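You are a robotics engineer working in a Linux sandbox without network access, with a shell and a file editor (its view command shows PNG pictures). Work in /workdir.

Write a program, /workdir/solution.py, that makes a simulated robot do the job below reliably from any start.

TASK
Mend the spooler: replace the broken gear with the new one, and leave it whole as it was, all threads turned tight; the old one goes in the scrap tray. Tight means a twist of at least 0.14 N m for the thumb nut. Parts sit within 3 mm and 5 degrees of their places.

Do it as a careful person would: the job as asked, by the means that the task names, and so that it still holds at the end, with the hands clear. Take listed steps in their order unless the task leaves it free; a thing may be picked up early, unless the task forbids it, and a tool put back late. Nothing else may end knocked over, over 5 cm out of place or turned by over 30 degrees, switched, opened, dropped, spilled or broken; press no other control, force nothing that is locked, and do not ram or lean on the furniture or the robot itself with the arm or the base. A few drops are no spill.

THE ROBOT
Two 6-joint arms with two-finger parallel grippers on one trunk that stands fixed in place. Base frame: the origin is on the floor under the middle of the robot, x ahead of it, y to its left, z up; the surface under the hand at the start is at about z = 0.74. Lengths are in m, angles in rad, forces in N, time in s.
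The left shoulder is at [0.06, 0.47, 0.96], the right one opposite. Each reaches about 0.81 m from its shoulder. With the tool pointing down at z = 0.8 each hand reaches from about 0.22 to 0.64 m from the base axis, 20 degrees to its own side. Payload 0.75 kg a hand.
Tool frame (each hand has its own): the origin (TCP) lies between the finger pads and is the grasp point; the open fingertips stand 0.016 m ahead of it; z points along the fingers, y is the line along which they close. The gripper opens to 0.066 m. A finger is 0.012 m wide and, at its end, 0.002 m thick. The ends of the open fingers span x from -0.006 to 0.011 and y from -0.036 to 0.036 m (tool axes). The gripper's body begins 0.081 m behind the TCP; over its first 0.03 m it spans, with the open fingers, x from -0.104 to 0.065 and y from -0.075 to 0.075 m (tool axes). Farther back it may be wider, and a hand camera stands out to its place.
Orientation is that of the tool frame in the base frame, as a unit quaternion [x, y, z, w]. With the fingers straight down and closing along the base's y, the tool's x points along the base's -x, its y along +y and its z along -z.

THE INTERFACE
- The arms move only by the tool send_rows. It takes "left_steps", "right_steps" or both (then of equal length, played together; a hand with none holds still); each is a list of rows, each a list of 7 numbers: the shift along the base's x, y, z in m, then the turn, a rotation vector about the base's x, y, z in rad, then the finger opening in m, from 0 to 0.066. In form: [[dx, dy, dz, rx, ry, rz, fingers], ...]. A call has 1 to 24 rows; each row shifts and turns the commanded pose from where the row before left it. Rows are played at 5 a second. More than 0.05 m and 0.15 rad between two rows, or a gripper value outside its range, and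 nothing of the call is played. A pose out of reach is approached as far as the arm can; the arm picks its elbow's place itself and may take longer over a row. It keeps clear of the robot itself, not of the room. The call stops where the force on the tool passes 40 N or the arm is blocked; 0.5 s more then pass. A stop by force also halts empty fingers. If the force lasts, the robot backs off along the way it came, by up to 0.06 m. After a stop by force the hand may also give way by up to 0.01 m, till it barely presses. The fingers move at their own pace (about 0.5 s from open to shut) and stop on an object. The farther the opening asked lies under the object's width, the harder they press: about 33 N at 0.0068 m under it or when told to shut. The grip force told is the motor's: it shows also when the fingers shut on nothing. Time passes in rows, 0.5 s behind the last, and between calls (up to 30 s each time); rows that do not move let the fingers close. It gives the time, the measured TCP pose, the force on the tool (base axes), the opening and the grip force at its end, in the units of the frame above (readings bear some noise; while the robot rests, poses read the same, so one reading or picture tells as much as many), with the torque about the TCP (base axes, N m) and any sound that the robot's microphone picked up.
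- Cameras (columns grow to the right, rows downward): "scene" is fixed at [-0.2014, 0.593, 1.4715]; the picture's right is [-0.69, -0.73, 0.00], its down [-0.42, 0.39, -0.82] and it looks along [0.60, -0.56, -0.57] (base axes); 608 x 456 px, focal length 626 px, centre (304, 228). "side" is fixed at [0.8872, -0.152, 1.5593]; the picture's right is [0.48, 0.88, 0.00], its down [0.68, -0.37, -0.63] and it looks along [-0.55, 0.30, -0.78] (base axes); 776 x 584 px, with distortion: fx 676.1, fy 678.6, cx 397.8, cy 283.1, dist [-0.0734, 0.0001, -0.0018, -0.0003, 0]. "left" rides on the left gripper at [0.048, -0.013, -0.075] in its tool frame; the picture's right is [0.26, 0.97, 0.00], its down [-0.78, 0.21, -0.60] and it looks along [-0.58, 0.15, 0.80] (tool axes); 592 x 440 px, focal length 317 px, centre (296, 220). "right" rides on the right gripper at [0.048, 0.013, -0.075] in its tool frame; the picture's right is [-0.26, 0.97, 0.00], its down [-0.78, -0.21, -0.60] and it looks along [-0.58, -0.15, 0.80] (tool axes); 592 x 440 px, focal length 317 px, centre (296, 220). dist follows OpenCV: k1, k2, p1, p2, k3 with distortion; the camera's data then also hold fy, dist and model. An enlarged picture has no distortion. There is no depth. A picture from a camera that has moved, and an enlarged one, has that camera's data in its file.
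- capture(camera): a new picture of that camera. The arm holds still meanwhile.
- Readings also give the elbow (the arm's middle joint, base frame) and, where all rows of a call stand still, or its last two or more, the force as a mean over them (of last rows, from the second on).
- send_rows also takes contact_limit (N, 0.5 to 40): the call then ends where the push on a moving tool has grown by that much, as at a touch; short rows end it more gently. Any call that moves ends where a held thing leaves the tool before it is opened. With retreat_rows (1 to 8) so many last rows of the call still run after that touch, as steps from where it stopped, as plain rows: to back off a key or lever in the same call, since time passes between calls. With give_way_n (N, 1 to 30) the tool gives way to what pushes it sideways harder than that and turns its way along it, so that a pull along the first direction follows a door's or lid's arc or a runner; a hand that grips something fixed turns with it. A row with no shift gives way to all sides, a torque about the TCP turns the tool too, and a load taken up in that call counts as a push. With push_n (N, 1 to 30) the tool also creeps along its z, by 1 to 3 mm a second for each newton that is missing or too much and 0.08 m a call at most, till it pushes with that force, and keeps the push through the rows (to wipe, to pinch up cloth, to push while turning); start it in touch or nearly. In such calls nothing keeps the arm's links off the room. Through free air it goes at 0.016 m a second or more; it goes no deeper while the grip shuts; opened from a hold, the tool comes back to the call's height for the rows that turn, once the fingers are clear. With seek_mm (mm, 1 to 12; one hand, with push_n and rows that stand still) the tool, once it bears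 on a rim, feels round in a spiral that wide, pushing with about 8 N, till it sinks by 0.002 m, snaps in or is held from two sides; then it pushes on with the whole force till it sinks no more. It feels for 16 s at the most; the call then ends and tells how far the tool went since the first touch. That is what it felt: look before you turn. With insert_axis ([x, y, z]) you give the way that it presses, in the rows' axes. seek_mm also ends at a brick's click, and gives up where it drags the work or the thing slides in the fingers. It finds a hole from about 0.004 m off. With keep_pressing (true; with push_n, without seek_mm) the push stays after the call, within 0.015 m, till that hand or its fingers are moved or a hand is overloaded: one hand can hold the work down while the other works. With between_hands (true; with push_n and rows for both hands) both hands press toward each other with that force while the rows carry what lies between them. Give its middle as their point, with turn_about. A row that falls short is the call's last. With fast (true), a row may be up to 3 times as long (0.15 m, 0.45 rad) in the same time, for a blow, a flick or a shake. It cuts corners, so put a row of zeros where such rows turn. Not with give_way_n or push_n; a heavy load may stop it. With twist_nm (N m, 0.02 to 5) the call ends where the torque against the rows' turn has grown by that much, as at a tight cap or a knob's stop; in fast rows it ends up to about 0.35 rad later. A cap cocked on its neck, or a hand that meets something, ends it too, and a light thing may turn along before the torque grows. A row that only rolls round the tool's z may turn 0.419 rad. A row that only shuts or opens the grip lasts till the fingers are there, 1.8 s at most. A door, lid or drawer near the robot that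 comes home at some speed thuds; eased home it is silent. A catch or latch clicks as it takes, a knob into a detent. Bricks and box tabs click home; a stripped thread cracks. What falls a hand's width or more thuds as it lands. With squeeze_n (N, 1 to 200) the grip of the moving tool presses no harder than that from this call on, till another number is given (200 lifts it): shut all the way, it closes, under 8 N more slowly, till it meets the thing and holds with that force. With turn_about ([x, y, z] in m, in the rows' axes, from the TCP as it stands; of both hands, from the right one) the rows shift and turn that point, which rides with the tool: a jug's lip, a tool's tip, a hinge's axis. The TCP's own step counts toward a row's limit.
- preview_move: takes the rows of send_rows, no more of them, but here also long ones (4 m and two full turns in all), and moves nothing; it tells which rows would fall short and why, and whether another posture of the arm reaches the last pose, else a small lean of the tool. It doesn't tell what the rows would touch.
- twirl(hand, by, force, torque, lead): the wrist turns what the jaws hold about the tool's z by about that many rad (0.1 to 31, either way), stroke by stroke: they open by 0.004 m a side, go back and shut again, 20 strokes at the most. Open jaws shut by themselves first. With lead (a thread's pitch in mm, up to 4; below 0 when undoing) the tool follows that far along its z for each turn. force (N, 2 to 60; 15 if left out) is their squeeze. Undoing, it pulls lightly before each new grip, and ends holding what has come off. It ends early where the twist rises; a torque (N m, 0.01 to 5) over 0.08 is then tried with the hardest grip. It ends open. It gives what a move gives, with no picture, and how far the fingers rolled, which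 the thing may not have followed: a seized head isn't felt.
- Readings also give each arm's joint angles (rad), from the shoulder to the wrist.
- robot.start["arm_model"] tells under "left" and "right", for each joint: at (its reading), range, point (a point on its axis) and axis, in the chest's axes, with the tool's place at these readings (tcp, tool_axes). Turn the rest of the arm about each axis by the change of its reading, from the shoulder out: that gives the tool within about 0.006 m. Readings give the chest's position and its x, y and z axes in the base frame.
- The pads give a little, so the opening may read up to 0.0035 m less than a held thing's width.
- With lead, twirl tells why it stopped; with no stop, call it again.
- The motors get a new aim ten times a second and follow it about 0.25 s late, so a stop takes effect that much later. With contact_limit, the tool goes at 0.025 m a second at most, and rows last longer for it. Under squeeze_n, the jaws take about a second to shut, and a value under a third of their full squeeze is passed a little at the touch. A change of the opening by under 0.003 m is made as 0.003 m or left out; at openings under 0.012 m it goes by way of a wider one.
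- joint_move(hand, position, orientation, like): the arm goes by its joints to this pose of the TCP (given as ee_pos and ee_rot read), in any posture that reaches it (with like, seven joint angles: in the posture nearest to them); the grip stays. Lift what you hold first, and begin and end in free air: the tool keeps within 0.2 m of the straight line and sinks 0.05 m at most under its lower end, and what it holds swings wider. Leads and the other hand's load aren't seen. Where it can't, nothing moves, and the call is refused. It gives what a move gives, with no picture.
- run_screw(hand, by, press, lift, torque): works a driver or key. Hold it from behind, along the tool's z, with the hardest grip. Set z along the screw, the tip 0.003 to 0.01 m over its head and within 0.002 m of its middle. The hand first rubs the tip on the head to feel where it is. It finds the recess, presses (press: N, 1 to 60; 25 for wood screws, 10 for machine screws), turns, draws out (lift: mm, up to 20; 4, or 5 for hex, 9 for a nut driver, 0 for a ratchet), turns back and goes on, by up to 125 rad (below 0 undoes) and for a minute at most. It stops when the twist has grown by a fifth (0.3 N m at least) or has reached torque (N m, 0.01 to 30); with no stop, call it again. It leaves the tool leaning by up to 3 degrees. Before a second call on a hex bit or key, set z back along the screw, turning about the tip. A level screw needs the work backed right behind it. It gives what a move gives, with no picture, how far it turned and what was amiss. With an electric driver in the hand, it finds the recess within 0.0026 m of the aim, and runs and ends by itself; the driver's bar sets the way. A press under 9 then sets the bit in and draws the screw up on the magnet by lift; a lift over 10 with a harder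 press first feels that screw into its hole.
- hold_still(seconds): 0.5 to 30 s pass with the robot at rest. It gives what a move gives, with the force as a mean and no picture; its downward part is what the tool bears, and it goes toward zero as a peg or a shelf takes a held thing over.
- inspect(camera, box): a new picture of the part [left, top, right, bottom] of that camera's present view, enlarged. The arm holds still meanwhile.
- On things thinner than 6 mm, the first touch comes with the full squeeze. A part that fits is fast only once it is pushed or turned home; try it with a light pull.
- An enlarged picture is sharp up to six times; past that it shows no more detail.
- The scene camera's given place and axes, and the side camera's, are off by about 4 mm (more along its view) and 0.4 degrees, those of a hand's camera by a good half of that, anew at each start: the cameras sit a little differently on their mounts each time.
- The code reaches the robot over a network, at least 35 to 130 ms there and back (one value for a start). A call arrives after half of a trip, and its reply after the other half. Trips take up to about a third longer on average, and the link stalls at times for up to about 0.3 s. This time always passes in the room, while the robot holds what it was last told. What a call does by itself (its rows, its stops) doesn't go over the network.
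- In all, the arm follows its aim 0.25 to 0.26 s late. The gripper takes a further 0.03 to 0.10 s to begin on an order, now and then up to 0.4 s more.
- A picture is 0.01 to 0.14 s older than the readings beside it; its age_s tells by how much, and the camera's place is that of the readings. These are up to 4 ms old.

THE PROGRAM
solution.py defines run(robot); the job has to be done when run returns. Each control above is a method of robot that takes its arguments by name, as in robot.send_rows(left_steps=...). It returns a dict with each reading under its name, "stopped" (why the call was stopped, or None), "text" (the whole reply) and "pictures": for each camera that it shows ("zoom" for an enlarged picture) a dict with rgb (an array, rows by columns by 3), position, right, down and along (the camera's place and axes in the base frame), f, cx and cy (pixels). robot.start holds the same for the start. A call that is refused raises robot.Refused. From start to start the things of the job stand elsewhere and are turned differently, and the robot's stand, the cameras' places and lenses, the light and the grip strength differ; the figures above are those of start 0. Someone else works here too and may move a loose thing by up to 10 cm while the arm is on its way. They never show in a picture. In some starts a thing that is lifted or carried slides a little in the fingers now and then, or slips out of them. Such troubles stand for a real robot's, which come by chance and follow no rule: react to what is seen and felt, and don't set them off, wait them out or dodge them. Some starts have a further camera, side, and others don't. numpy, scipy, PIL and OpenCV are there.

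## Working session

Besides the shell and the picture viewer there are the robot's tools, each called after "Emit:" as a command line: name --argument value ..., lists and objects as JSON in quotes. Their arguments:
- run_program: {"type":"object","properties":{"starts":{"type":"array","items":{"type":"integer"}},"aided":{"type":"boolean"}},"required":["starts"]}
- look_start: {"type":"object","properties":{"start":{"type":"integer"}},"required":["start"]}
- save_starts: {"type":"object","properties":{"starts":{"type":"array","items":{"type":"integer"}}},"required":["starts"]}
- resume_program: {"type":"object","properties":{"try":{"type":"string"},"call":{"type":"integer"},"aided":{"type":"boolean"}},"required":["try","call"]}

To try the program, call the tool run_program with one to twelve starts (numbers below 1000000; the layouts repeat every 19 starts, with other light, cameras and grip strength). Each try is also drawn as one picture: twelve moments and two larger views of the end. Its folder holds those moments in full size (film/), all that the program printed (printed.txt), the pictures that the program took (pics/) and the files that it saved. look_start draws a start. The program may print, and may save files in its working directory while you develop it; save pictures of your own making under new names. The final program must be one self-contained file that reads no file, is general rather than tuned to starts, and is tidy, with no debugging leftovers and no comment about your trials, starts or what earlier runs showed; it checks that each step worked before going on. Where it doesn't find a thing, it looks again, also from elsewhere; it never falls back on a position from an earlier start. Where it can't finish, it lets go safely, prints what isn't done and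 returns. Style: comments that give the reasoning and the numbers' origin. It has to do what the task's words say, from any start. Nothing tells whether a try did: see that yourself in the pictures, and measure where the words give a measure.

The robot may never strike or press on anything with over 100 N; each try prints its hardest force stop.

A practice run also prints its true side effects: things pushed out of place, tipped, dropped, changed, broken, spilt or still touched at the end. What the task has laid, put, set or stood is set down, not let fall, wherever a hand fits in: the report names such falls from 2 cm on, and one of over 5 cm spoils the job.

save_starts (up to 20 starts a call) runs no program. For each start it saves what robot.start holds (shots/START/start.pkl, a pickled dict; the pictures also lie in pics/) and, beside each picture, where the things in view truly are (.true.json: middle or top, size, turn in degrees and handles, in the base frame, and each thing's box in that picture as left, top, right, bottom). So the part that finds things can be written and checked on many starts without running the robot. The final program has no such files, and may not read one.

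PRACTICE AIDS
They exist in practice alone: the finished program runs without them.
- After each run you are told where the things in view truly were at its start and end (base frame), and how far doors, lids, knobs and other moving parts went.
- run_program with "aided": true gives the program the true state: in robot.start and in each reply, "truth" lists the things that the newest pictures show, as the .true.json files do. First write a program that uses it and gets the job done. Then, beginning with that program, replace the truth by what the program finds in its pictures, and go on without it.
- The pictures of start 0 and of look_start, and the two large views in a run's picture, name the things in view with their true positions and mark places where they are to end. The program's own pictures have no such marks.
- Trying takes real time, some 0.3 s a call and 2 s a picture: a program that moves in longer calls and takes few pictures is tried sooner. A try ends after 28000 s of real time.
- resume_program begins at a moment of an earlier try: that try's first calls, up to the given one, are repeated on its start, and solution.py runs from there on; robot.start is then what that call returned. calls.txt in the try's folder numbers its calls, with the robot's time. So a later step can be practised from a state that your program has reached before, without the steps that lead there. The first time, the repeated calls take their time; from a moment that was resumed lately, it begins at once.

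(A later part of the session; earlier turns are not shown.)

```bash
cd /workdir && cat src/e_arm.py dev/tail.py dev/mk.sh dev/sum.sh dev/ev.sh
```

```text
# ---------------------------------------------------------------- the arms

DOWN = spin(y=np.pi)        # fingers straight down, closing along y
OPEN = 0.066
JOINTS = [0, 1, 3, 4, 5, 6]  # the readings list a seventh joint that never moves
WRIST = 0.2                  # from the TCP back to the wrist's centre, by the arm's model
REACH = 0.602                # from shoulder to wrist; at 0.606 the elbow is straight


class Retry(Exception):
    """A step went wrong in a way that another attempt may mend."""


class Chain:
    """The kinematics of one arm, from the robot's own description of it."""

    def __init__(self, model, chest):
        self.rest = np.array(model["at"])[JOINTS]
        self.low, self.high = np.array(model["range"])[JOINTS].T
        self.axes = unit(np.array(model["axis"])[JOINTS]) @ chest[:3, :3].T
        self.points = apply(chest, np.array(model["point"])[JOINTS])
        self.tool = chest @ pose(rot(rotvec(np.array(model["tool_axes"]).T)), model["tcp"])

    def forward(self, q):
        """The tool's pose at these joint angles, and how each joint nudges it."""
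        T, axes, points = np.eye(4), np.zeros((6, 3)), np.zeros((6, 3))
        for i, (axis, point) in enumerate(zip(self.axes, self.points)):
            axes[i], points[i] = T[:3, :3] @ axis, T[:3, :3] @ point + T[:3, 3]
            R = rot(axis * (q[i] - self.rest[i]))
            T = T @ pose(R, point - R @ point)
        T = T @ self.tool
        return T, np.c_[np.cross(axes, T[:3, 3] - points), axes].T

    def inverse(self, T, q):
        """Joint angles for the pose T, starting from q. Beyond reach the tool leans."""
        scale = np.array([1, 1, 1, 0.05, 0.05, 0.05])
        for _ in range(40):
            now, jacobian = self.forward(q)
            J = jacobian * scale[:, None]
            step = np.linalg.solve(J.T @ J + 1e-6 * np.eye(6), J.T @ (gap(T, now) * scale))
            q = q + step * min(1, 0.3 / max(abs(step).max(), 1e-9))
            if abs(step).max() < 1e-5:
                break
        return q


class Hand:
    """One arm. Poses given to it and by it are true ones: the readings, corrected by the joint
    offsets (zero) and the small rest (local) that its camera has shown."""

    # Half the dead band that friction gives each joint (rad), measured by stepping to and fro,
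    # and how far the aim is ahead of the joint in the middle of that band.
    PLAY = np.array([2.0, 14.0, 5.0, 1.5, 2.0, 1.5]) * 1e-3
    SAG = np.array([0.0, -16.0, -8.0, 0.0, 0.0, 0.0]) * 1e-3
    STIFFNESS = np.array([280, 280, 280, 120, 120, 17])    # N m/rad, from pressing on the table

    def __init__(self, robot, side):
        self.robot, self.side = robot, side
        start = robot.start
        chest = pose(np.array(start["chest axes"]).T, start["chest position"])
        self.chain = Chain(start["arm_model"][side], chest)
        self.shoulder = self.chain.points[1]
        self.q = self.chain.rest
        self.zero, self.local = np.zeros(6), np.zeros(6)
        # The motors' aim is not told, so it is tracked: aim = joint + bias + a lead within PLAY.
        self.aim, self.bias = self.chain.tool, self.SAG
        self.told_mount = inv(self.chain.tool) @ View(start["pictures"][side]).camera
        self.mount = self.told_mount    # the camera's true pose in the tool frame
        self.order = OPEN               # the opening last asked for
        self.held, self.snapped, self.pictures = None, False, 1
        self.note(start)

    def note(self, reply):
        """Take in the readings. The joints are rounded coarsely, the position finely: merge them."""
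        side = self.side
        q = np.array(reply[side + "_joint angles"])[JOINTS]
        read = pose(Rotation.from_quat(reply[side + "_ee_rot"]).as_matrix(), reply[side + "_ee_pos"])
        self.q = self.merged(q, read, 0.7e-3)
        self.width = reply[side + "_grip_width"]
        self.twist = np.array(reply[side + "_wrist_torque"]) @ read[:3, 2]
        self.force = np.array(reply.get(side + "_mean force", reply[side + "_ft_force"]))
        heard = str(reply.get("heard"))    # a push fit snaps as it goes on, and pops as it comes off
        self.snapped = heard.rfind("snap") > heard.rfind("pop") or (self.snapped and "pop" not in heard)

    def merged(self, q, read, roughness):
        now, jacobian = self.chain.forward(q)
        weight = 0.7e-3 / np.repeat([0.05 * MM, roughness], 3)
        J = jacobian * weight[:, None]
        return q + np.linalg.solve(J.T @ J + np.eye(6), J.T @ (gap(read, now) * weight))

    @property
    def tool(self):
        return nudged(self.chain.forward(self.q + self.zero)[0], self.local)

    @property
    def camera(self):
        return self.tool @ self.mount

    def angles(self, T, near=None):
        near = self.q if near is None else near
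        return self.chain.inverse(nudged(T, -self.local), near + self.zero) - self.zero

    def aimed(self):
        return self.chain.inverse(self.aim, self.q)

    def posture(self, T):
        """Joint angles for a pose far from the present one. The roll joint cannot pass half a turn."""
        q = self.chain.rest.copy()
        now, jacobian = self.chain.forward(q)
        q[5] += rotvec(swing(T[:3, 2], now[:3, 2]) @ T[:3, :3] @ now[:3, :3].T) @ jacobian[3:, 5]
        q = self.angles(T, q)
        return np.r_[q[:5], wrap(q[5])]

    def winding(self, q):
        """How far the wrist is rolled from its middle, clockwise as seen from above."""
        T, jacobian = self.chain.forward(q)
        return q[5] * (jacobian[3:, 5] @ T[:3, 2])

    def wound(self, T, winding):
        return T @ spin(z=winding - self.winding(self.posture(T)))

    def stretch(self, T):
        """From shoulder to wrist. The upper arm cannot sink below 0.153 rad above level, so the
        way to a lower wrist leads round the elbow and is longer."""
        arm = T[..., :3, 3] - WRIST * T[..., :3, 2] - self.shoulder
        return norm(arm) + 0.31 * np.maximum(0.153 - arm[..., 2] / REACH, 0) ** 2

    def within_reach(self, T, point=(0, 0, 0)):
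        """T, leaned about a point that rides with the tool, as far as the arm's length asks."""
        for _ in range(90):
            if self.stretch(T) > REACH:
                lean = 0.5 * DEG * unit(np.cross(T[:3, 2], T[:3, 3] - self.shoulder))
                T = nudged(T @ shift(*point), np.r_[0, 0, 0, lean]) @ inv(shift(*point))
        return T

    def send(self, poses, width=None, turn=0.145, **options):
        """Move the aim through these poses, in rows no longer than the robot takes."""
        self.order = self.order if width is None else float(np.clip(width, 0, OPEN))
        aims = [self.aim]
        for T in poses:
            last, step = aims[-1], gap(T, aims[-1])
            count = int(max(norm(step[:3]) / 0.048, norm(step[3:]) / turn)) + 1
            aims += [nudged(last, step * (k + 1) / count) for k in range(count)]
        for k in range(0, len(aims) - 1, 24):
            part = aims[k:k + 25]
            rows = [[*map(float, gap(b, a)), self.order] for a, b in zip(part, part[1:])]
            reply = self.robot.send_rows(**{self.side + "_steps": rows}, **options)
            self.note(reply)
            self.aim = part[-1]
            if reply["stopped"] or "out of reach" in reply["text"]:
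                self.aim = self.chain.forward(self.q)[0]    # the robot puts the aim about where the tool is
                raise Retry(f"the {self.side} arm stopped: {reply['stopped'] or 'out of reach'}")
            if self.lost_hold():
                raise Retry(f"the {self.held.name} slipped out")

    def anchor(self, rise):
        """Go up by a joint move. Rows only shift the aim; this sets it to a pose that is known."""
        T = self.within_reach(raised(self.chain.forward(self.q)[0], rise))
        self.note(self.robot.joint_move(hand=self.side, position=T[:3, 3].tolist(),
                                        orientation=Rotation.from_matrix(T[:3, :3]).as_quat().tolist(),
                                        like=np.insert(self.q, 2, 0).tolist()))
        self.aim, self.bias = T, self.SAG

    def lost_hold(self):
        return self.held is not None and self.width < self.held.width - 7 * MM

    def follow(self, path, rest=0, pressing=False, **options):
        """Play a list of joint angles, leading every joint through its dead band."""
        begin = last = self.q
        lead = np.clip(self.aimed() - self.q - self.bias, -self.PLAY, self.PLAY)
        poses = []
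        for q in path:
            moving = abs(q - last) > 0.3e-3
            lead = np.where(moving, np.sign(q - last) * self.PLAY, lead)
            last = np.where(moving, q, last)
            poses.append(self.chain.forward(q + self.bias + lead)[0])
        self.send(poses + poses[-1:] * rest, **options)
        if not pressing:
            # A joint that did not budge has more dead band than thought: push it on next time.
            stuck = abs(self.q - begin) < 0.3 * abs(last - begin)
            short = self.aimed() - self.q - self.bias - lead
            change = np.where(stuck, short + 0.3 * lead, 0.5 * short * (last != begin))
            self.bias = np.clip(self.bias + change, self.SAG - 0.04, self.SAG + 0.04)

    def line(self, goal, pace=0.03):
        start, q, path = self.tool, self.q, []
        step = gap(goal, start)
        count = int(np.ceil(max(norm(step[:3]) / pace, norm(step[3:]) / 0.1, 1)))
        for k in range(1, count + 1):
            q = self.angles(nudged(start, step * k / count), q)
            path.append(q)
        return path

    def go(self, goal, pace=0.03, **options):
        self.follow(self.line(goal, pace), **options)

    def relax(self):
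        """Put every joint's aim in the middle of its dead band, so that the tool pushes on nothing."""
        self.bias = np.clip(self.bias, self.SAG - 0.005, self.SAG + 0.005)
        self.send([self.chain.forward(self.q + self.bias)[0]])

    def roll(self, angle, **options):
        """Turn about the fingers' axis; positive is clockwise as seen from above."""
        count = int(abs(angle) / 0.4) + 1
        self.send([self.aim @ spin(z=angle * (k + 1) / count) for k in range(count)], turn=0.41, **options)

    def grip(self, width):
        """Move the fingers alone, till they are there or have stopped; they may start late."""
        for again in range(3):
            before = self.width
            self.send([self.aim], width)
            if abs(self.width - self.order) < 2 * MM or (again and abs(self.width - before) < 1 * MM):
                break

    def miss(self, goal, point):
        """The step from the tool's pose to the goal, at a point that rides with the tool."""
        return gap(goal @ shift(*point), self.tool @ shift(*point))

    def creep(self, step, point):
        """Shift a point that rides with the tool. The wrist joints move in jerks of about half a
        degree, so they rest and the three big joints do the fine work."""
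        T, jacobian = self.chain.forward(self.q + self.zero)
        J = (lever(T[:3, :3] @ point) @ jacobian)[:3, :3]
        turn = np.linalg.solve(J.T @ J + 0.03 ** 2 * np.eye(3), J.T @ step)
        self.follow([self.q + np.r_[turn, 0, 0, 0]])

    def settle(self, goal, point=(0, 0, 0), across=0.8 * MM, height=1.5 * MM, tries=6):
        """Correct till the point is where the goal puts it, unless something is in the way."""
        force = self.force
        for _ in range(tries):
            miss = self.miss(goal, point)
            askew = norm(miss[3:]) > 0.8 * DEG
            if norm(miss[:2]) < across and abs(miss[2]) < height and not askew:
                return
            if askew or norm(miss[:3]) > 4 * MM:
                self.go(goal)
            else:
                self.creep(miss[:3], point)
            if norm(self.force - force) > 20:
                return self.relax()

    def advance(self, goal, point=(0, 0, 0), way=-1, step=2 * MM):
        """Step down (way 1: up) to the goal, taking out the miss in the other directions too.
        Gives the height that is left where something is in the way.

        The force reading is blurred by friction, and a joint may stick for a step or two in free
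        air. So a block is a stall together with some force, or a long stall, or much force."""
        left, stalls = way * self.miss(goal, point)[2], 0
        forces = [self.force[2]]
        for _ in range(40):
            if left < 0.4 * MM:
                break
            miss = self.miss(goal, point)
            miss[2] = way * min(left + 0.3 * MM, step) if stalls == 0 else way * 1.5 * MM
            self.follow([self.angles(nudged(self.tool @ shift(*point), miss) @ shift(*-np.array(point)))])
            before, left = left, way * self.miss(goal, point)[2]
            stalls = stalls + 1 if before - left < 0.6 * MM else 0
            push = way * (np.median(forces) - self.force[2])
            if (stalls >= 2 and push > 6) or stalls >= 4 or push > 14:
                self.relax()
                break
            if stalls == 0:
                forces.append(self.force[2])
        return left

    def press(self, force, point):
        """Push straight down at a point that rides with the tool, till it has grown by this force
        or something snaps home. Each joint is aimed ahead by what its share of the load asks."""
        T, jacobian = self.chain.forward(self.q + self.zero)
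        per_newton = -(lever(T[:3, :3] @ point) @ jacobian)[2] / self.STIFFNESS
        easy, begin = self.force[2], self.aimed()
        for asked in np.arange(4, 1.5 * force + 8, 4):
            if self.force[2] - easy < force and not self.snapped:
                self.send([self.chain.forward(begin + asked * per_newton)[0]] * 3)

    def picture(self, box=None):
        if box is None:
            view = View(self.robot.capture(camera=self.side)["pictures"][self.side])
            # Readings and pictures are both noisy, so the mount that links them is a running mean.
            self.pictures += 1
            linked = gap(inv(self.chain.forward(self.q)[0]) @ view.camera, self.told_mount)
            linked = np.clip(linked, -0.6 * MM, 0.6 * MM) * [1, 1, 1, 0, 0, 0]
            self.told_mount = nudged(self.told_mount, linked / min(self.pictures, 12))
            self.q = self.merged(self.q, view.camera @ inv(self.told_mount), 0.15e-3)
            return view
        return View(self.robot.inspect(camera=self.side, box=box)["pictures"]["zoom"],
                    592 / (box[2] - box[0]))


def facing(point, heading, lean=0.0):
    """A tool pose with a level closing line. The camera looks toward the heading, and the
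    fingers lean that way."""
    return shift(*point) @ spin(z=heading) @ spin(y=-lean) @ DOWN


# ======================= development wrapper =======================
import pickle,time,traceback,os,re
np.set_printoptions(precision=1,suppress=True,linewidth=250)
U=np.array([1e3,1e3,1e3,57.3,57.3,57.3])
LOG=[None,None]
def log(*a):
    t='[%d] '%(LOG[1].n if LOG[1] else 0)+' '.join(str(x) for x in a)
    if LOG[0]: LOG[0].write(t+'\n');LOG[0].flush()
    else: print(t)
class Dev:
    def __init__(s,robot): s.r=robot;s.b=s.carried=None;s.n=0;s.pics=[];s.start=robot.start;s.Refused=robot.Refused;s.time=0;s.truth={t['name']:t for t in robot.start.get('truth',[])}
    def __getattr__(s,k):
        f=getattr(s.r,k)
        def g(**kw):
            s.n+=1;r=f(**kw);s.last=r;s.time=r.get('time_s',s.time)
            if k in('capture','inspect'): s.pics.append(r['pictures'])
            for t in r.get('truth',[]):
                o=s.truth.get(t['name']);b=s.b;held=[TRUE.get(h.held.name,h.held.name) for h in b.hands if h.held] if b else []
                if held and t['name'] in held: s.carried=t['name']
                elif o and 'centre' in t and 'centre' in o and norm(np.subtract(o['centre'],t['centre']))>0.008 and (t['name']!=s.carried or t['tilt']>25): log('!! TRUTH moved',t['name'],o['centre'],'->',t['centre'],'yaw',t['yaw'],'tilt',t['tilt'])
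                if not held and t['name']==s.carried: s.carried=None
            s.truth.update({t['name']:t for t in r.get('truth',[]) if 'centre' in t})
            if "out of reach" in r.get("text",""): log("!! short:",re.search("out of reach.*",r["text"])[0][:200])
            if r.get('stopped'): log('!! stopped:',r['stopped'][:200])
            if r.get('heard'): log('!! heard:',r['heard'])
            return r
        return g
def drawfit(view,guesses,gamma=0.8,text=''):
    im=np.ascontiguousarray(np.uint8(255*(view.rgb[...,::-1]/255.)**gamma))
    for g in guesses:
        for o in g.outlines:
            if o.view is not view: continue
            _,px,_=o.placed(g.T)
            w=o.misses(g.T,1.5*view.blur)[1] if hasattr(o,'found') else np.ones(len(px))
            for p,v in list(zip(px,w))[::2]:
                cv2.circle(im,tuple(np.int32(p*16)),12,(0,255,0) if v>0.4 else (255,0,255),-1,cv2.LINE_AA,4)
    cv2.putText(im,text,(5,im.shape[0]-8),0,.55,(0,255,255),2)
    return im
def allthings(b): return [b.plate,b.leaflet,b.tray,b.new,b.old,b.cover,b.nut,b.crank,b.cone,*b.wheels]
def state(b):
    H=[{a:(v.__dict__ if a=='chain' else v.name if a=='held' and v else v) for a,v in h.__dict__.items() if a!='robot'} for h in b.hands]
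    return dict(n=b.robot.n,B=b.B,P=b.P,H=H,bare=b.bare,active=b.active and b.active.side,names=[t.name for t in b.things],step=getattr(b,'step',-1),
                T=[{k:v for k,v in t.__dict__.items() if k in('T','grip','slack','last','hold')} for t in allthings(b)])
def restore(robot,S):
    st=pickle.load(open('/workdir/shots/8/start.pkl','rb'));robot.start,keep=st,robot.start;b=Mechanic(robot);robot.start=keep
    robot.n,b.B,b.P,b.bare,b.step=S['n'],S['B'],S['P'],S['bare'],S['step'];b.located=True
    by={t.name:t for t in allthings(b)};b.things=[by[n] for n in S['names']]
    for t,v in zip(allthings(b),S['T']): t.__dict__.update(v)
    for h,d in zip(b.hands,S['H']):
        if h.side==S['active']: b.active=h
        for a,v in d.items():
            if a=='chain': h.chain.__dict__.update(v)
            elif a=='held' and v: h.held=by[v]
            else: setattr(h,a,v)
    return b
TRUE={'cone':'winding cone','crank':'spooler crank','cover':'gear cover'}
def tru(b,t):
    x=b.robot.truth.get(TRUE.get(t.name,t.name));return x and '%s y%s t%s'%(x['centre'],x['yaw'],x['tilt'])
def wrapm(cls,name):
    def deco(f):
        old=getattr(cls,name);setattr(cls,name,lambda s,*a,**k:f(old,s,*a,**k))
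    return deco
def short(t): return {'spooler':'plate','crank gear':'W1','spindle gear':'W2','broken gear':'old','new gear':'new','thumb nut':'nut','scrap tray':'tray'}.get(t.name,t.name)
@wrapm(Bench,'look')
def _(old,b,h,focus=None,reach=0):
    S=pickle.dumps(state(b));b.robot.pics=[];t0=time.process_time();seen=old(b,h,focus,reach);n=b.robot.n;G=b.guesses;p=G[b.plate];f=focus or b.plate
    if LOG[0]: pickle.dump((S,b.robot.pics,h.side,focus and focus.name,reach),open('look%04d.pkl'%n,'wb'))
    g=G[f];R=np.kron(np.eye(2),(h.mount if h.held is f else inv(p.T))[:3,:3])
    log('look',h.side[0],short(f),'OK' if seen else 'NOT SEEN','%.1fs'%(time.process_time()-t0),'dP',gap(p.T,p.prior)*U,' '.join('%s %.2f/%d'%(short(t),x.support,x.count) for t,x in G.items() if x.shown>30),
        *(['| d',R@gap(g.T,g.prior if h.held is f else p.T@inv(p.prior)@g.prior)*U] if focus else []),*(['inhand',apply(f.grip,f.hold)*1e3] if h.held is f else []))
    if LOG[0]:
        for k,v in enumerate(b.views): cv2.imwrite('f%04d_%d.jpg'%(n,k),drawfit(v,G.values(),text=f'{n} {h.side} {short(f)}'))
    return seen
@wrapm(Hand,'advance')
def _(old,h,goal,point=(0,0,0),**k):
    tr=[(h.miss(goal,point),h.force)];of=h.follow
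    def fo(*a,**kk): of(*a,**kk);tr.append((h.miss(goal,point),h.force))
    h.follow=fo
    try: left=old(h,goal,point,**k)
    finally: del h.follow
    log('advance left %.1f'%(left*1e3),'xy',tr[-1][0][:2]*1e3,'z/F',' '.join('%.1f/%.0f'%(-m[2]*1e3,f[2]) for m,f in tr));return left
MOVES=[]
@wrapm(Hand,'follow')
def _(old,h,path,rest=0,pressing=False,**k):
    d=dict(n=h.robot.n,side=h.side,held=h.held and h.held.name,q0=h.q,a0=h.aimed(),bias=h.bias,path=np.array(path[-3:]),rows=len(path),rest=rest,pressing=pressing,F0=h.force)
    old(h,path,rest,pressing,**k);d.update(q1=h.q,a1=h.aimed(),F1=h.force,J=h.chain.forward(h.q)[1]);MOVES.append(d)
@wrapm(Hand,'settle')
def _(old,h,goal,point=(0,0,0),*a,**k):
    n=h.robot.n;old(h,goal,point,*a,**k);log('  settle',h.robot.n-n,h.miss(goal,point)*U)
@wrapm(Hand,'press')
def _(old,h,force,point):
    n=h.robot.n;f=h.force[2];z=h.tool[2,3];os_=h.send;tr=[];T0=h.tool
    def se(*a,**k):
        os_(*a,**k);tr.append('%.1f/%.0f'%((h.tool[2,3]-z)*1e3,h.force[2]))
        if 0: log('    ',h.force,(h.aimed()-h.q)*1e3,gap(h.tool,T0)*U,'tau',h.chain.forward(h.q)[1].T@np.r_[h.force,h.robot.last[h.side+'_wrist_torque']],'w %.1f'%(h.width*1e3))
    h.send=se
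    try: r=old(h,force,point)
    finally: del h.send
    log('press F %.1f ->'%f,*tr,'snapped',h.snapped);return r
@wrapm(Hand,'roll')
def _(old,h,a,**k):
    T=h.tool;old(h,a,**k);log('  roll %.2f twist %.2f lag %.3f w %.1f'%(a,h.twist,h.winding(h.aimed())-h.winding(h.q),h.width*1e3),'drift',gap(h.tool,T)[:3]*1e3,'F',h.force)
@wrapm(Hand,'grip')
def _(old,h,w,**k):
    old(h,w,**k)
    if w==0: log('grip w %.1f'%(h.width*1e3),'force',h.robot.last.get(h.side+'_grasp_force'),k)
def descr(T):
    return '%s hd %.0f lean %.0f'%(np.round(T[:3,3]*1e3).astype(int),yaw_of(T@DOWN)/DEG,lean_of(T@DOWN)/DEG)
@wrapm(Planner,'plan')
def _(old,b,part,*a):
    t0=time.process_time();c=old(b,part,*a)
    if c:
        h,g,T=c;d=b.obstacles(part);ends=([b.place(part)@g] if part.T is not None else [])+[b.B@T@g]
        log('plan',short(part),h.side,' -> '.join('%s s%.3f c%.0f'%(descr(e),h.stretch(e),1e3*clearance(e,part.opening,d[d[:,2]>apply(e,[.003,0,.0165])[2]-.0005])) for e in ends),'%.1fs'%(time.process_time()-t0))
    else: log('plan',short(part),'NONE %.1fs'%(time.process_time()-t0))
    return c
@wrapm(Planner,'travel')
def _(old,b,h,goal,width=None):
    n=b.robot.n;old(b,h,goal,width);log('travel',h.side[0],descr(goal),'calls',b.robot.n-n,'miss',gap(h.within_reach(goal),h.tool)*U)
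def pd(b,t,T): return '%s tilt %.0f'%(np.round(apply(b.B@T,t.middle)*1e3).astype(int),lean_of(T)/DEG)
JUDGED=[]
def flush(b,t):
    if JUDGED: log('judged',short(t),len(JUDGED),' | '.join('%.0f %.2f %s %s'%(j[0],j[1],pd(b,t,j[2]),'L' if j[3]==LYING else 'F') for j in sorted(JUDGED,key=lambda j:-j[0])[:3]),'TRUE',tru(b,t))
    JUDGED.clear()
@wrapm(Scout,'judge')
def _(old,b,*a):
    r=old(b,*a);JUDGED.append(r);return r
@wrapm(Scout,'proposals')
def _(old,b,t,shots):
    flush(b,t)
    if LOG[0]: pickle.dump((state(b),t.name,[(dict(rgb=v.rgb,f=v.f,cx=v.centre[0]+.5,cy=v.centre[1]+.5,position=v.camera[:3,3],right=v.camera[:3,0],down=v.camera[:3,1],along=v.camera[:3,2]),c,[m.__dict__ for m in h]) for v,c,h in shots],b.robot.truth.get(TRUE.get(t.name,t.name))),open('seek%04d_%s.pkl'%(b.robot.n,short(t)),'wb'))
    return old(b,t,shots)
@wrapm(Scout,'pick_out')
def _(old,b,t,shots):
    t0=time.process_time();old(b,t,shots);flush(b,t);log('!! found' if t.last is not None and b.step>0 else 'found',short(t),t.T is not None and (pd(b,t,t.T),t.slack==LYING),tru(b,t),'%.0fs'%(time.process_time()-t0))
def seek(path):
    S,name,sh,truth=pickle.load(open(path,'rb'));b=restore(Dev(Fake([])),S);shots=[]
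    for v,c,h in sh:
        ms=[Mesh.__new__(Mesh) for m in h]
        for m,d in zip(ms,h): m.__dict__.update(d)
        shots.append((View(v),c,ms))
    return b,[t for t in allthings(b) if t.name==name][0],shots,truth
@wrapm(Scout,'find_leaflet')
def _(old,b,shots):
    old(b,shots);log('leaflet',b.leaflet.T is not None and (apply(b.place(b.leaflet),[.0965,0,0])*1e3,yaw_of(b.place(b.leaflet))/DEG-90),tru(b,b.leaflet))
    if LOG[0]: cv2.imwrite('bare.png',np.uint8(np.clip(Chart(b.masked(shots),b.B[2,3]).likeness(Chart.TABLE,0,.2)*170+85,0,255))[::-1,::-1])
@wrapm(Mechanic,'sits')
def _(old,b,h,part,target):
    r=old(b,h,part,target);g=b.guesses[part];log('sits',short(part),r,gap(inv(b.guesses[b.plate].T)@g.T,target)*U,tru(b,part));return r
@wrapm(Mechanic,'recover')
def _(old,b):
    log('!! RECOVER');old(b)
DROPS=[]
def drop(b,h,height):
    p=h.held;h.go(h.within_reach(raised(h.tool,height)));log('!! INJECT drop',p.name)
    rows=[[0,0,0,0,0,0,min(h.width+.012,.066)]]*3;h.note(b.robot.send_rows(**{h.side+'_steps':rows}));h.send([h.aim]*6)
@wrapm(Mechanic,'pick')
def _(old,b,h,part,grip):
    lying=part.slack==LYING;old(b,h,part,grip)
    for d in DROPS:
        if d[0]==b.step and d[1]=='pick': DROPS.remove(d);drop(b,h,d[2]);break
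@wrapm(Mechanic,'lay')
def _(old,b,h,part,target):
    for d in DROPS:
        if d[0]==b.step and d[1]=='lay': DROPS.remove(d);b.travel(h,b.carrying(h,target,.02));drop(b,h,d[2]);break
    return old(b,h,part,target)
@wrapm(Mechanic,'insert')
def _(old,b,h,part,target,*a):
    for d in DROPS:
        if d[0]==b.step and d[1]=='insert': DROPS.remove(d);b.travel(h,shift(*d[3])@b.carrying(h,target,part.engaged+.01));drop(b,h,0);break
    return old(b,h,part,target,*a)
class Fake:
    Refused=Exception
    def __init__(s,pics): s.p=list(pics);s.start={}
    def capture(s,**k): return dict(pictures=s.p.pop(0))
    inspect=capture
def replay(path):
    S,pics,side,focus,reach=pickle.load(open(path,'rb'));b=restore(Dev(Fake(pics)),pickle.loads(S));h=b.hands[side=='right']
    return b,h,focus and [t for t in allthings(b) if t.name==focus][0],reach
_print=print
def print(*a,**k):
    _print(*a,**k)
    if LOG[0]: log('!! PRINT',*a)
def run(robot):
    robot=Dev(robot);LOG[:]=open('log.txt','w'),robot;t0=time.time();c0=time.process_time()
    rng=np.random.default_rng(int(abs(np.array(robot.start['left_joint angles'])).sum()*1e5+robot.start['pictures']['left']['rgb'].sum())%2**31)
    for k in rng.permutation(len(MENU))[:INJECT]: DROPS.append((*MENU[k],rng.uniform(.005,.025)*(MENU[k][1]!='pick' or MENU[k][0]>4),(*rng.normal(0,.006,2),0)))
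    log('cwd',os.getcwd(),'DROPS',DROPS)
    try:
        if RESUME: b=restore(robot,pickle.load(open(RESUME,'rb')))
        else: b=Mechanic(robot);b.step=0;b.persist(b.begin,True);log('B',b.B[:3,3]*1e3,yaw_of(b.B)/DEG,tru(b,b.nut),'zero',[h.zero/DEG for h in b.hands])
        steps=b.steps()[1:];robot.b=b
        for k in range(b.step,STOP):
            b.step=k;pickle.dump(state(b),open('mark%d.pkl'%k,'wb'));log('=== STEP',k,steps[k][0],'t',robot.time)
            b.persist(steps[k][1],True)
        b.withdraw(b.active);print('DONE')
    except Exception as e:
        log(traceback.format_exc());print('FAILED',repr(e))
        try: b.persist(b.stand_down,False)
        except Exception: log(traceback.format_exc())
    pickle.dump(MOVES,open('moves.pkl','wb'))
    print('calls',robot.n,'sim %.0f real %.0f cpu %.0f'%(robot.time,time.time()-t0,time.process_time()-c0))
#!/bin/bash
# usage: [INJECT=n] [MENU="[(7,'pick'),..]"] mk.sh [STOP] [RESUME]
cd /workdir; (cat src/*.py dev/tail.py; echo "STOP=${1:-10}"; echo "INJECT=${INJECT:-0}"; echo "MENU=${MENU:-[]}"; if [ -n "$2" ]; then echo "RESUME='/workdir/runs/$2'"; else echo "RESUME=None"; fi) > solution.py; python3 -c "import ast;ast.parse(open('solution.py').read())"; python3 -m pyflakes solution.py 2>/dev/null | grep -v "unused\|redefin" | head
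#!/bin/bash
# usage: sum.sh RUN [starts]: events of each try
r=$(printf %03d $1); shift
for d in ${@:-$(ls -d /workdir/runs/${r}_start* | sed 's/.*start//' | sort -n)}; do echo -n "--- $d: "; grep -a "!! \|=== STEP" /workdir/runs/${r}_start$d/log.txt | grep -v "RECOVER\|heard: \(pop\|snap\)$\|PRINT Trying again: the [a-z]* arm stopped" | sed 's/=== STEP \([0-9]\).*/S\1/; s/!! //; s/PRINT //; s/Trying again: //; s/stopped: stopped in row [0-9]* //; s/; the commanded.*//; s/(the readings.*//' | cut -c1-120 | tr '\n' ';' | cut -c1-${W:-1100}; echo; done
#!/bin/bash
# usage: ev.sh RUN START PATTERN BEFORE AFTER [nth]
f=/workdir/runs/$(printf %03d $1)_start$2/log.txt
grep -a -v "settle" $f | sed 's/dP \[[^]]*\]//; s/ \(W[12]\|tray\) [0-9./]*//g; s/; the commanded pose is now the measured one//; s/  */ /g' > /tmp/ev.txt
n=$(grep -a -n -- "$3" /tmp/ev.txt | sed -n "${6:-1}p" | cut -d: -f1)
sed -n "$((n-$4)),$((n+$5))p" /tmp/ev.txt | cut -c1-${W:-190}
```

```bash
cd /workdir && cat src/a_geom.py src/b_mesh.py src/d_parts.py
```

```text
import copy
from functools import partial

import cv2
import numpy as np
from scipy.spatial.transform import Rotation

MM = 0.001
DEG = np.pi / 180
UP = np.array([0.0, 0.0, 1.0])


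# ---------------------------------------------------------------- poses (4 x 4 matrices)

def rot(vector):
    return cv2.Rodrigues(np.array(vector, float))[0]


def rotvec(matrix):
    return cv2.Rodrigues(np.array(matrix, float))[0].ravel()


def pose(R=np.eye(3), p=(0, 0, 0)):
    T = np.eye(4)
    T[:3, :3], T[:3, 3] = R, p
    return T


def shift(x=0.0, y=0.0, z=0.0):
    return pose(p=(x, y, z))


def spin(x=0.0, y=0.0, z=0.0):
    return pose(rot([x, y, z]))


def raised(T, height):
    return shift(z=height) @ T


def inv(T):
    return pose(T[:3, :3].T, -T[:3, :3].T @ T[:3, 3])


def apply(T, points):
    points = np.asarray(points, float)
    return (points.reshape(-1, 3) @ T[:3, :3].T + T[:3, 3]).reshape(points.shape)


def nudged(T, step):
    """T shifted by step[:3] and turned about its own origin by step[3:], in the outer axes."""
    return pose(rot(step[3:]) @ T[:3, :3], T[:3, 3] + step[:3])


def gap(A, B):
    """The step that nudges B to A."""
    return np.r_[A[:3, 3] - B[:3, 3], rotvec(A[:3, :3] @ B[:3, :3].T)]


def norm(v):
    return np.linalg.norm(v, axis=-1)


def unit(v):
    return v / np.maximum(norm(v), 1e-12)[..., None]


def wrap(angle, period=2 * np.pi):
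    return (angle + period / 2) % period - period / 2


def yaw_of(T):
    return np.arctan2(T[1, 0] - T[0, 1], T[0, 0] + T[1, 1])


def lean_of(T):
    return np.arccos(np.clip(T[2, 2], -1, 1))


def swing(a, b):
    """The shortest rotation from direction a to direction b."""
    axis = np.cross(a, b)
    return rot(unit(axis) * np.arctan2(norm(axis), a @ b))


# ---------------------------------------------------------------- shapes of the things

# Typical RGB of each surface where it faces up. Only the direction of the contrast between two
# surfaces is used, so the light and the colour cast matter little.
PAINTS = {"table": (118, 135, 158), "teal": (35, 80, 102), "cream": (200, 185, 160),
          "white": (200, 195, 195), "red": (150, 32, 36), "wood": (195, 155, 110),
          "brass": (140, 95, 20), "orange": (185, 80, 35), "grey": (62, 60, 62),
          "steel": (120, 120, 125), "glass": (110, 138, 135), "black": (18, 18, 18),
          "paper": (190, 180, 175)}
PAINT_INDEX = {name: i for i, name in enumerate(PAINTS)}
PAINT_RGB = np.array(list(PAINTS.values()), float)


class Mesh:
    """Flat four-sided faces, and the edges between them."""

    def __init__(self, quads, paint, edges, sides):
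        self.quads, self.paint, self.edges, self.sides = quads, paint, edges, sides
        self.normals = unit(np.cross(quads[:, 2] - quads[:, 0], quads[:, 3] - quads[:, 1]))
        bend = (self.normals[sides[:, 0]] * self.normals[sides[:, 1]]).sum(1)
        self.sharp = bend < np.cos(32 * DEG)
        self.opaque = paint[0] != PAINT_INDEX["glass"]
        self.low, self.high = quads.min((0, 1)), quads.max((0, 1))

    def __add__(self, other):
        return Mesh(np.r_[self.quads, other.quads], np.r_[self.paint, other.paint],
                    np.r_[self.edges, other.edges], np.r_[self.sides, other.sides + len(self.quads)])

    def moved(self, T):
        other = copy.copy(self)
        other.quads, other.edges = apply(T, self.quads), apply(T, self.edges)
        other.normals = self.normals @ T[:3, :3].T
        other.fronts = (other.normals * other.quads[:, 0]).sum(1) < 0    # facing the origin
        return other

    def dots(self, spacing):
        """Points spread over the faces, for judging distances."""
        longest = norm(self.quads - np.roll(self.quads, 1, axis=1)).max(1)
        steps, found = np.ceil(longest / spacing).astype(int), []
        for count in np.unique(steps):
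            u, v = np.mgrid[0:1:(count + 1) * 1j, 0:1:(count + 1) * 1j].reshape(2, -1)
            blend = np.c_[(1 - u) * (1 - v), u * (1 - v), u * v, (1 - u) * v]
            found.append((blend @ self.quads[steps == count]).reshape(-1, 3))
        found = np.concatenate(found)
        return found[np.unique(np.rint(found / spacing), axis=0, return_index=True)[1]]


def joined(meshes):
    return sum(meshes[1:], meshes[0])


def loft(rings, paint):
    """A skin over rings of points (mm). The rings run anticlockwise, and follow each other
    outward along the underside, up the flank and inward along the top."""
    a = np.array(rings, float) * MM
    b = np.roll(a, -1, axis=1)
    face = np.arange((len(a) - 1) * a.shape[1]).reshape(len(a) - 1, -1)
    quads = np.stack([a[:-1], b[:-1], b[1:], a[1:]], 2).reshape(-1, 4, 3)
    edges = np.r_[np.stack([a[1:-1], b[1:-1]], 2).reshape(-1, 2, 3),
                  np.stack([a[:-1], a[1:]], 2).reshape(-1, 2, 3)]
    sides = np.r_[np.stack([face[:-1], face[1:]], 2).reshape(-1, 2),
                  np.stack([np.roll(face, 1, axis=1), face], 2).reshape(-1, 2)]
    return Mesh(quads, np.full(len(quads), PAINT_INDEX[paint]), edges, sides)


def ring(radius, z, y=0.0, angles=np.arange(40) * 9 * DEG):
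    return np.c_[radius * np.cos(angles), y + radius * np.sin(angles), np.full(len(angles), z)]


def lathe(profile, paint, y=0.0):
    """A turned body from its (radius, height) profile."""
    return loft([ring(r, z, y) for r, z in profile], paint)


def rounded(x, y0, y1, corner, z):
    """A rectangle from -x to x and y0 to y1 with round corners."""
    arc = np.linspace(0, 90 * DEG, 7 if corner else 1)
    centres = [(x - corner, y1 - corner), (corner - x, y1 - corner),
               (corner - x, y0 + corner), (x - corner, y0 + corner)]
    return np.concatenate([ring(corner, z, cy, arc + k * 90 * DEG) + (cx, 0, 0)
                           for k, (cx, cy) in enumerate(centres)])


def capped(rings, paint):
    """A solid from its rings, closed at both ends."""
    ends = [np.broadcast_to(np.mean(r, 0), np.shape(r)) for r in (rings[0], rings[-1])]
    return loft([ends[0], *rings, ends[1]], paint)


def block(x, y0, y1, z0, z1, paint, corner=0.0):
    return capped([rounded(x, y0, y1, corner, z) for z in (z0, z1)], paint)


def gear(teeth, under, top, paint, tip=2.05):
    """A module 2 gear, 12 mm thick, with a tooth on its x axis. under and top are the turned
    profiles of its two faces; tip is how far the teeth pass the pitch circle."""
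    half = np.array([-2.1, -1.53, -0.66, 0.66, 1.53, 2.1])
    radii = teeth + np.minimum([-2.45, 0, 2.05, 2.05, 0, -2.45], np.reshape(tip, (-1, 1)))
    radii = np.broadcast_to(radii, (teeth, 6))
    angles = (np.arange(teeth)[:, None] * 2 * np.pi / teeth + half / radii).ravel()
    profile = [*under, (radii.ravel(), 0), (radii.ravel(), 12), *top]
    return loft([ring(r, z, angles=angles) for r, z in profile], paint)


def stroke(points, z, width=1.3):
    """A pen line through (x, y) points."""
    points = np.array(points, float)
    ends = unit(np.diff(points, axis=0))
    along = unit(np.r_[ends[:1], ends[1:] + ends[:-1], ends[-1:]])
    side = np.c_[along[:, 1], -along[:, 0]] * width / 2
    middle = np.r_[points, points[::-1]]
    outline = middle + np.r_[side, -side[::-1]]
    return loft([np.c_[p, np.full(len(p), h)] for p, h in
                 ((outline, z), (outline, z + 0.02), (middle, z + 0.02))], "white")




# ---------------------------------------------------------------- the spooler and the other things
# All sizes are in mm and were measured in close pictures. The bench frame has its origin on the
# table under the nut, z up and y toward the crank. A part's origin is the middle of its bore,
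# in its underside.

CRANK_Y, SPINDLE_Y, PIN_YS = 58.0, -38.0, (-68.0, 104.0)
PITCH = 2 * np.pi / 22    # from tooth to tooth of the gear that is changed


def lettering():
    """The bold strokes of "HAND SPOOLER" on the plate: sharp edges that show in most views."""
    top, foot, arc = 3.2, -3.2, np.linspace(-90, 90, 7) * DEG

    def bowl(y, x0, x1, width):
        r = (x1 - x0) / 2
        return [(x0, y), *np.c_[x0 + r + r * np.sin(arc), y - width + 0.9 * r * (1 - np.cos(arc))], (x1, y)]

    lines = [[(foot, y), (top, y)] for y in (2.65, -1.4, -10.45, -14.7, -17.1, -32.2, -52.6, -58.25, -64.3)]
    lines += [[(x, y), (x, y - 4.3)] for x, y in ((0.15, 2.8), (-2.7, -52.5), (-2.7, -58.3), (0, -58.2), (2.7, -58.3))]
    lines += [[(foot, -3.35), (top, -5.6)], [(foot, -8.3), (top, -6.1)], [(2.9, -10.9), (-2.9, -14.3)],
              [(-0.4, -66.6), (foot, -68.6)],
              bowl(-17.1, -2.7, 2.7, 4.45), bowl(-32.2, -0.5, 2.7, 3.95), bowl(-64.3, -0.3, 2.7, 4.2)]
    lines += [ring(2.7, 0, y, np.linspace(0, 2 * np.pi, 17))[:, :2] for y in (-40.65, -47.7)]
    return joined([stroke(np.add(line, (-38.1, 0.9)), 14.1, 1.2) for line in lines])


def plate():
    """What is screwed to the table: the plate, its tabs, the end posts, the washer and the axle."""
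    meshes = [block(47.65, -87.75, 119.4, 0, 13.15, "teal", 13.6), lettering(),
              block(12, -110, -87.75, 0, 4.7, "teal"), block(12, 119.4, 142, 0, 4.7, "teal"),
              lathe([(9, 14), (9, 15.4), (0, 15.4)], "brass"),
              lathe([(5, 15.4), (5, 29), (3.8, 30.2), (3, 30.2), (3, 43.45), (1.65, 44.8), (0, 44.8)], "steel")]
    for y in PIN_YS:
        meshes += [lathe([(6, 14), (6, 29.5), (0, 29.5)], "teal", y),
                   lathe([(3, 29.5), (3, 37.8), (2, 38.8), (0, 38.8)], "steel", y)]
    return joined(meshes)


def wheel(teeth, hub):
    """The crank's or the spindle's gear with its shaft."""
    rim = teeth - 5.65
    return (gear(teeth, [(0, 0)], [(rim, 12), (rim, 10.5), (0, 10.5)], "cream")
            + lathe([(hub, 10.5), (hub, 20.5), (hub - 1.5, 22), (6, 22), (6, 33), (5, 34), (0, 34)], "cream"))


def idler(paint, tip=2.05):
    face = [(16.35, 0), (16.35, 1.5), (9.2, 1.5), (9.2, 0), (5.3, 0)]
    return gear(22, face[::-1], [(r, 12 - z) for r, z in face] + [(5.3, 0)], paint, tip)


def cover():
    """A clear strip, built of five fields with a hole in each."""
    holes = [(PIN_YS[0], 3.4), (SPINDLE_Y, 8.4), (0, 3.4), (CRANK_Y, 10.4), (PIN_YS[1], 3.4)]
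    cuts, fields = [-78, -55, -17, 29, 85, 114], []
    angles = (np.arange(24) * 15 - 45) * DEG
    for (y, r), a, b in zip(holes, cuts, cuts[1:]):
        corners = [(17, a, 0), (17, b, 0), (-17, b, 0), (-17, a, 0), (17, a, 0)]
        rim = np.concatenate([np.linspace(p, q, 6, endpoint=False) for p, q in zip(corners, corners[1:])])
        bore = ring(r, 0, y, angles)
        fields.append(loft([bore + 6 * UP, bore, rim, rim + 6 * UP, bore + 6 * UP, bore], "glass"))
    return joined(fields)


def nut():
    return lathe([(3.25, 0), (7, 0), (7, 3.7), (10.85, 3.7), (10.85, 12.55), (10.35, 13.05),
                  (3.25, 13.05), (3.25, 0)], "brass")


def crank():
    return joined([lathe([(0, 0), (10.8, 0), (10.8, 21.6), (0, 21.6)], "red"),
                   block(6.6, 0, 48, 16, 21.58, "red"),
                   lathe([(0, 16), (9, 16), (9, 21.6), (0, 21.6)], "red", 48),
                   lathe([(0, 25), (9, 25), (9, 51), (6, 54), (0, 54)], "wood", 48)])


def cone():
    return lathe([(0, 0), (11.2, 0), (11.2, 14), (28, 14), (29.25, 15), (29.25, 16), (28, 17), (19.6, 17),
                  (13.75, 93.3), (12.25, 96), (0, 96)], "white")


def tray():
    """Its long side lies along y. The walls run into the floor in a curve."""
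    walls = [(50, 0), (50, 31), (48, 31), (48, 27), (47, 12), (44.5, 7), (40, 4.5), (35, 4)]
    return capped([rounded(x, -x - 10, x + 10, max(x - 40, 1), z) for x, z in walls], "red")


def leaflet(length=297):
    """An A3 board that leans back, toward x, from its foot along y."""
    top = length * np.array([np.sin(27 * DEG), 0, np.cos(27 * DEG)])
    return capped([rounded(1.5, -210, 210, 0, 0) + offset for offset in (0, top)], "paper")


def fingers(width):
    """The two fingers in the tool frame, as the hand's camera sees them."""
    tip = [(-1.9, 0, 16.3), (8, 0, 16.6), (8, 1.73, 16.6), (-1.9, 1.73, 16.3)]
    root = [(-19.9, 5, -34), (20.4, 5, -34), (18.1, 24.2, -34), (-19.9, 24.2, -34)]
    return paired([root, tip], width)


def knuckles(width):
    """A rough hull of what lies behind the fingers; it only marks what cannot be seen."""
    levels = ((-22, 21, 7, -60), (-20, 27, 6.5, -50), (-18, 26, 6, -43), (-16, 20, 5, -33))
    return paired([[(a, y, z), (b, y, z), (b, y + 22, z), (a, y + 22, z)] for a, b, y, z in levels], width)


def paired(rings, width):
    rings = np.array(rings, float) + (0, width / 2 / MM, 0)
    return capped(list(rings), "black") + capped(list(rings[:, ::-1] * (1, -1, 1)), "black")
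```

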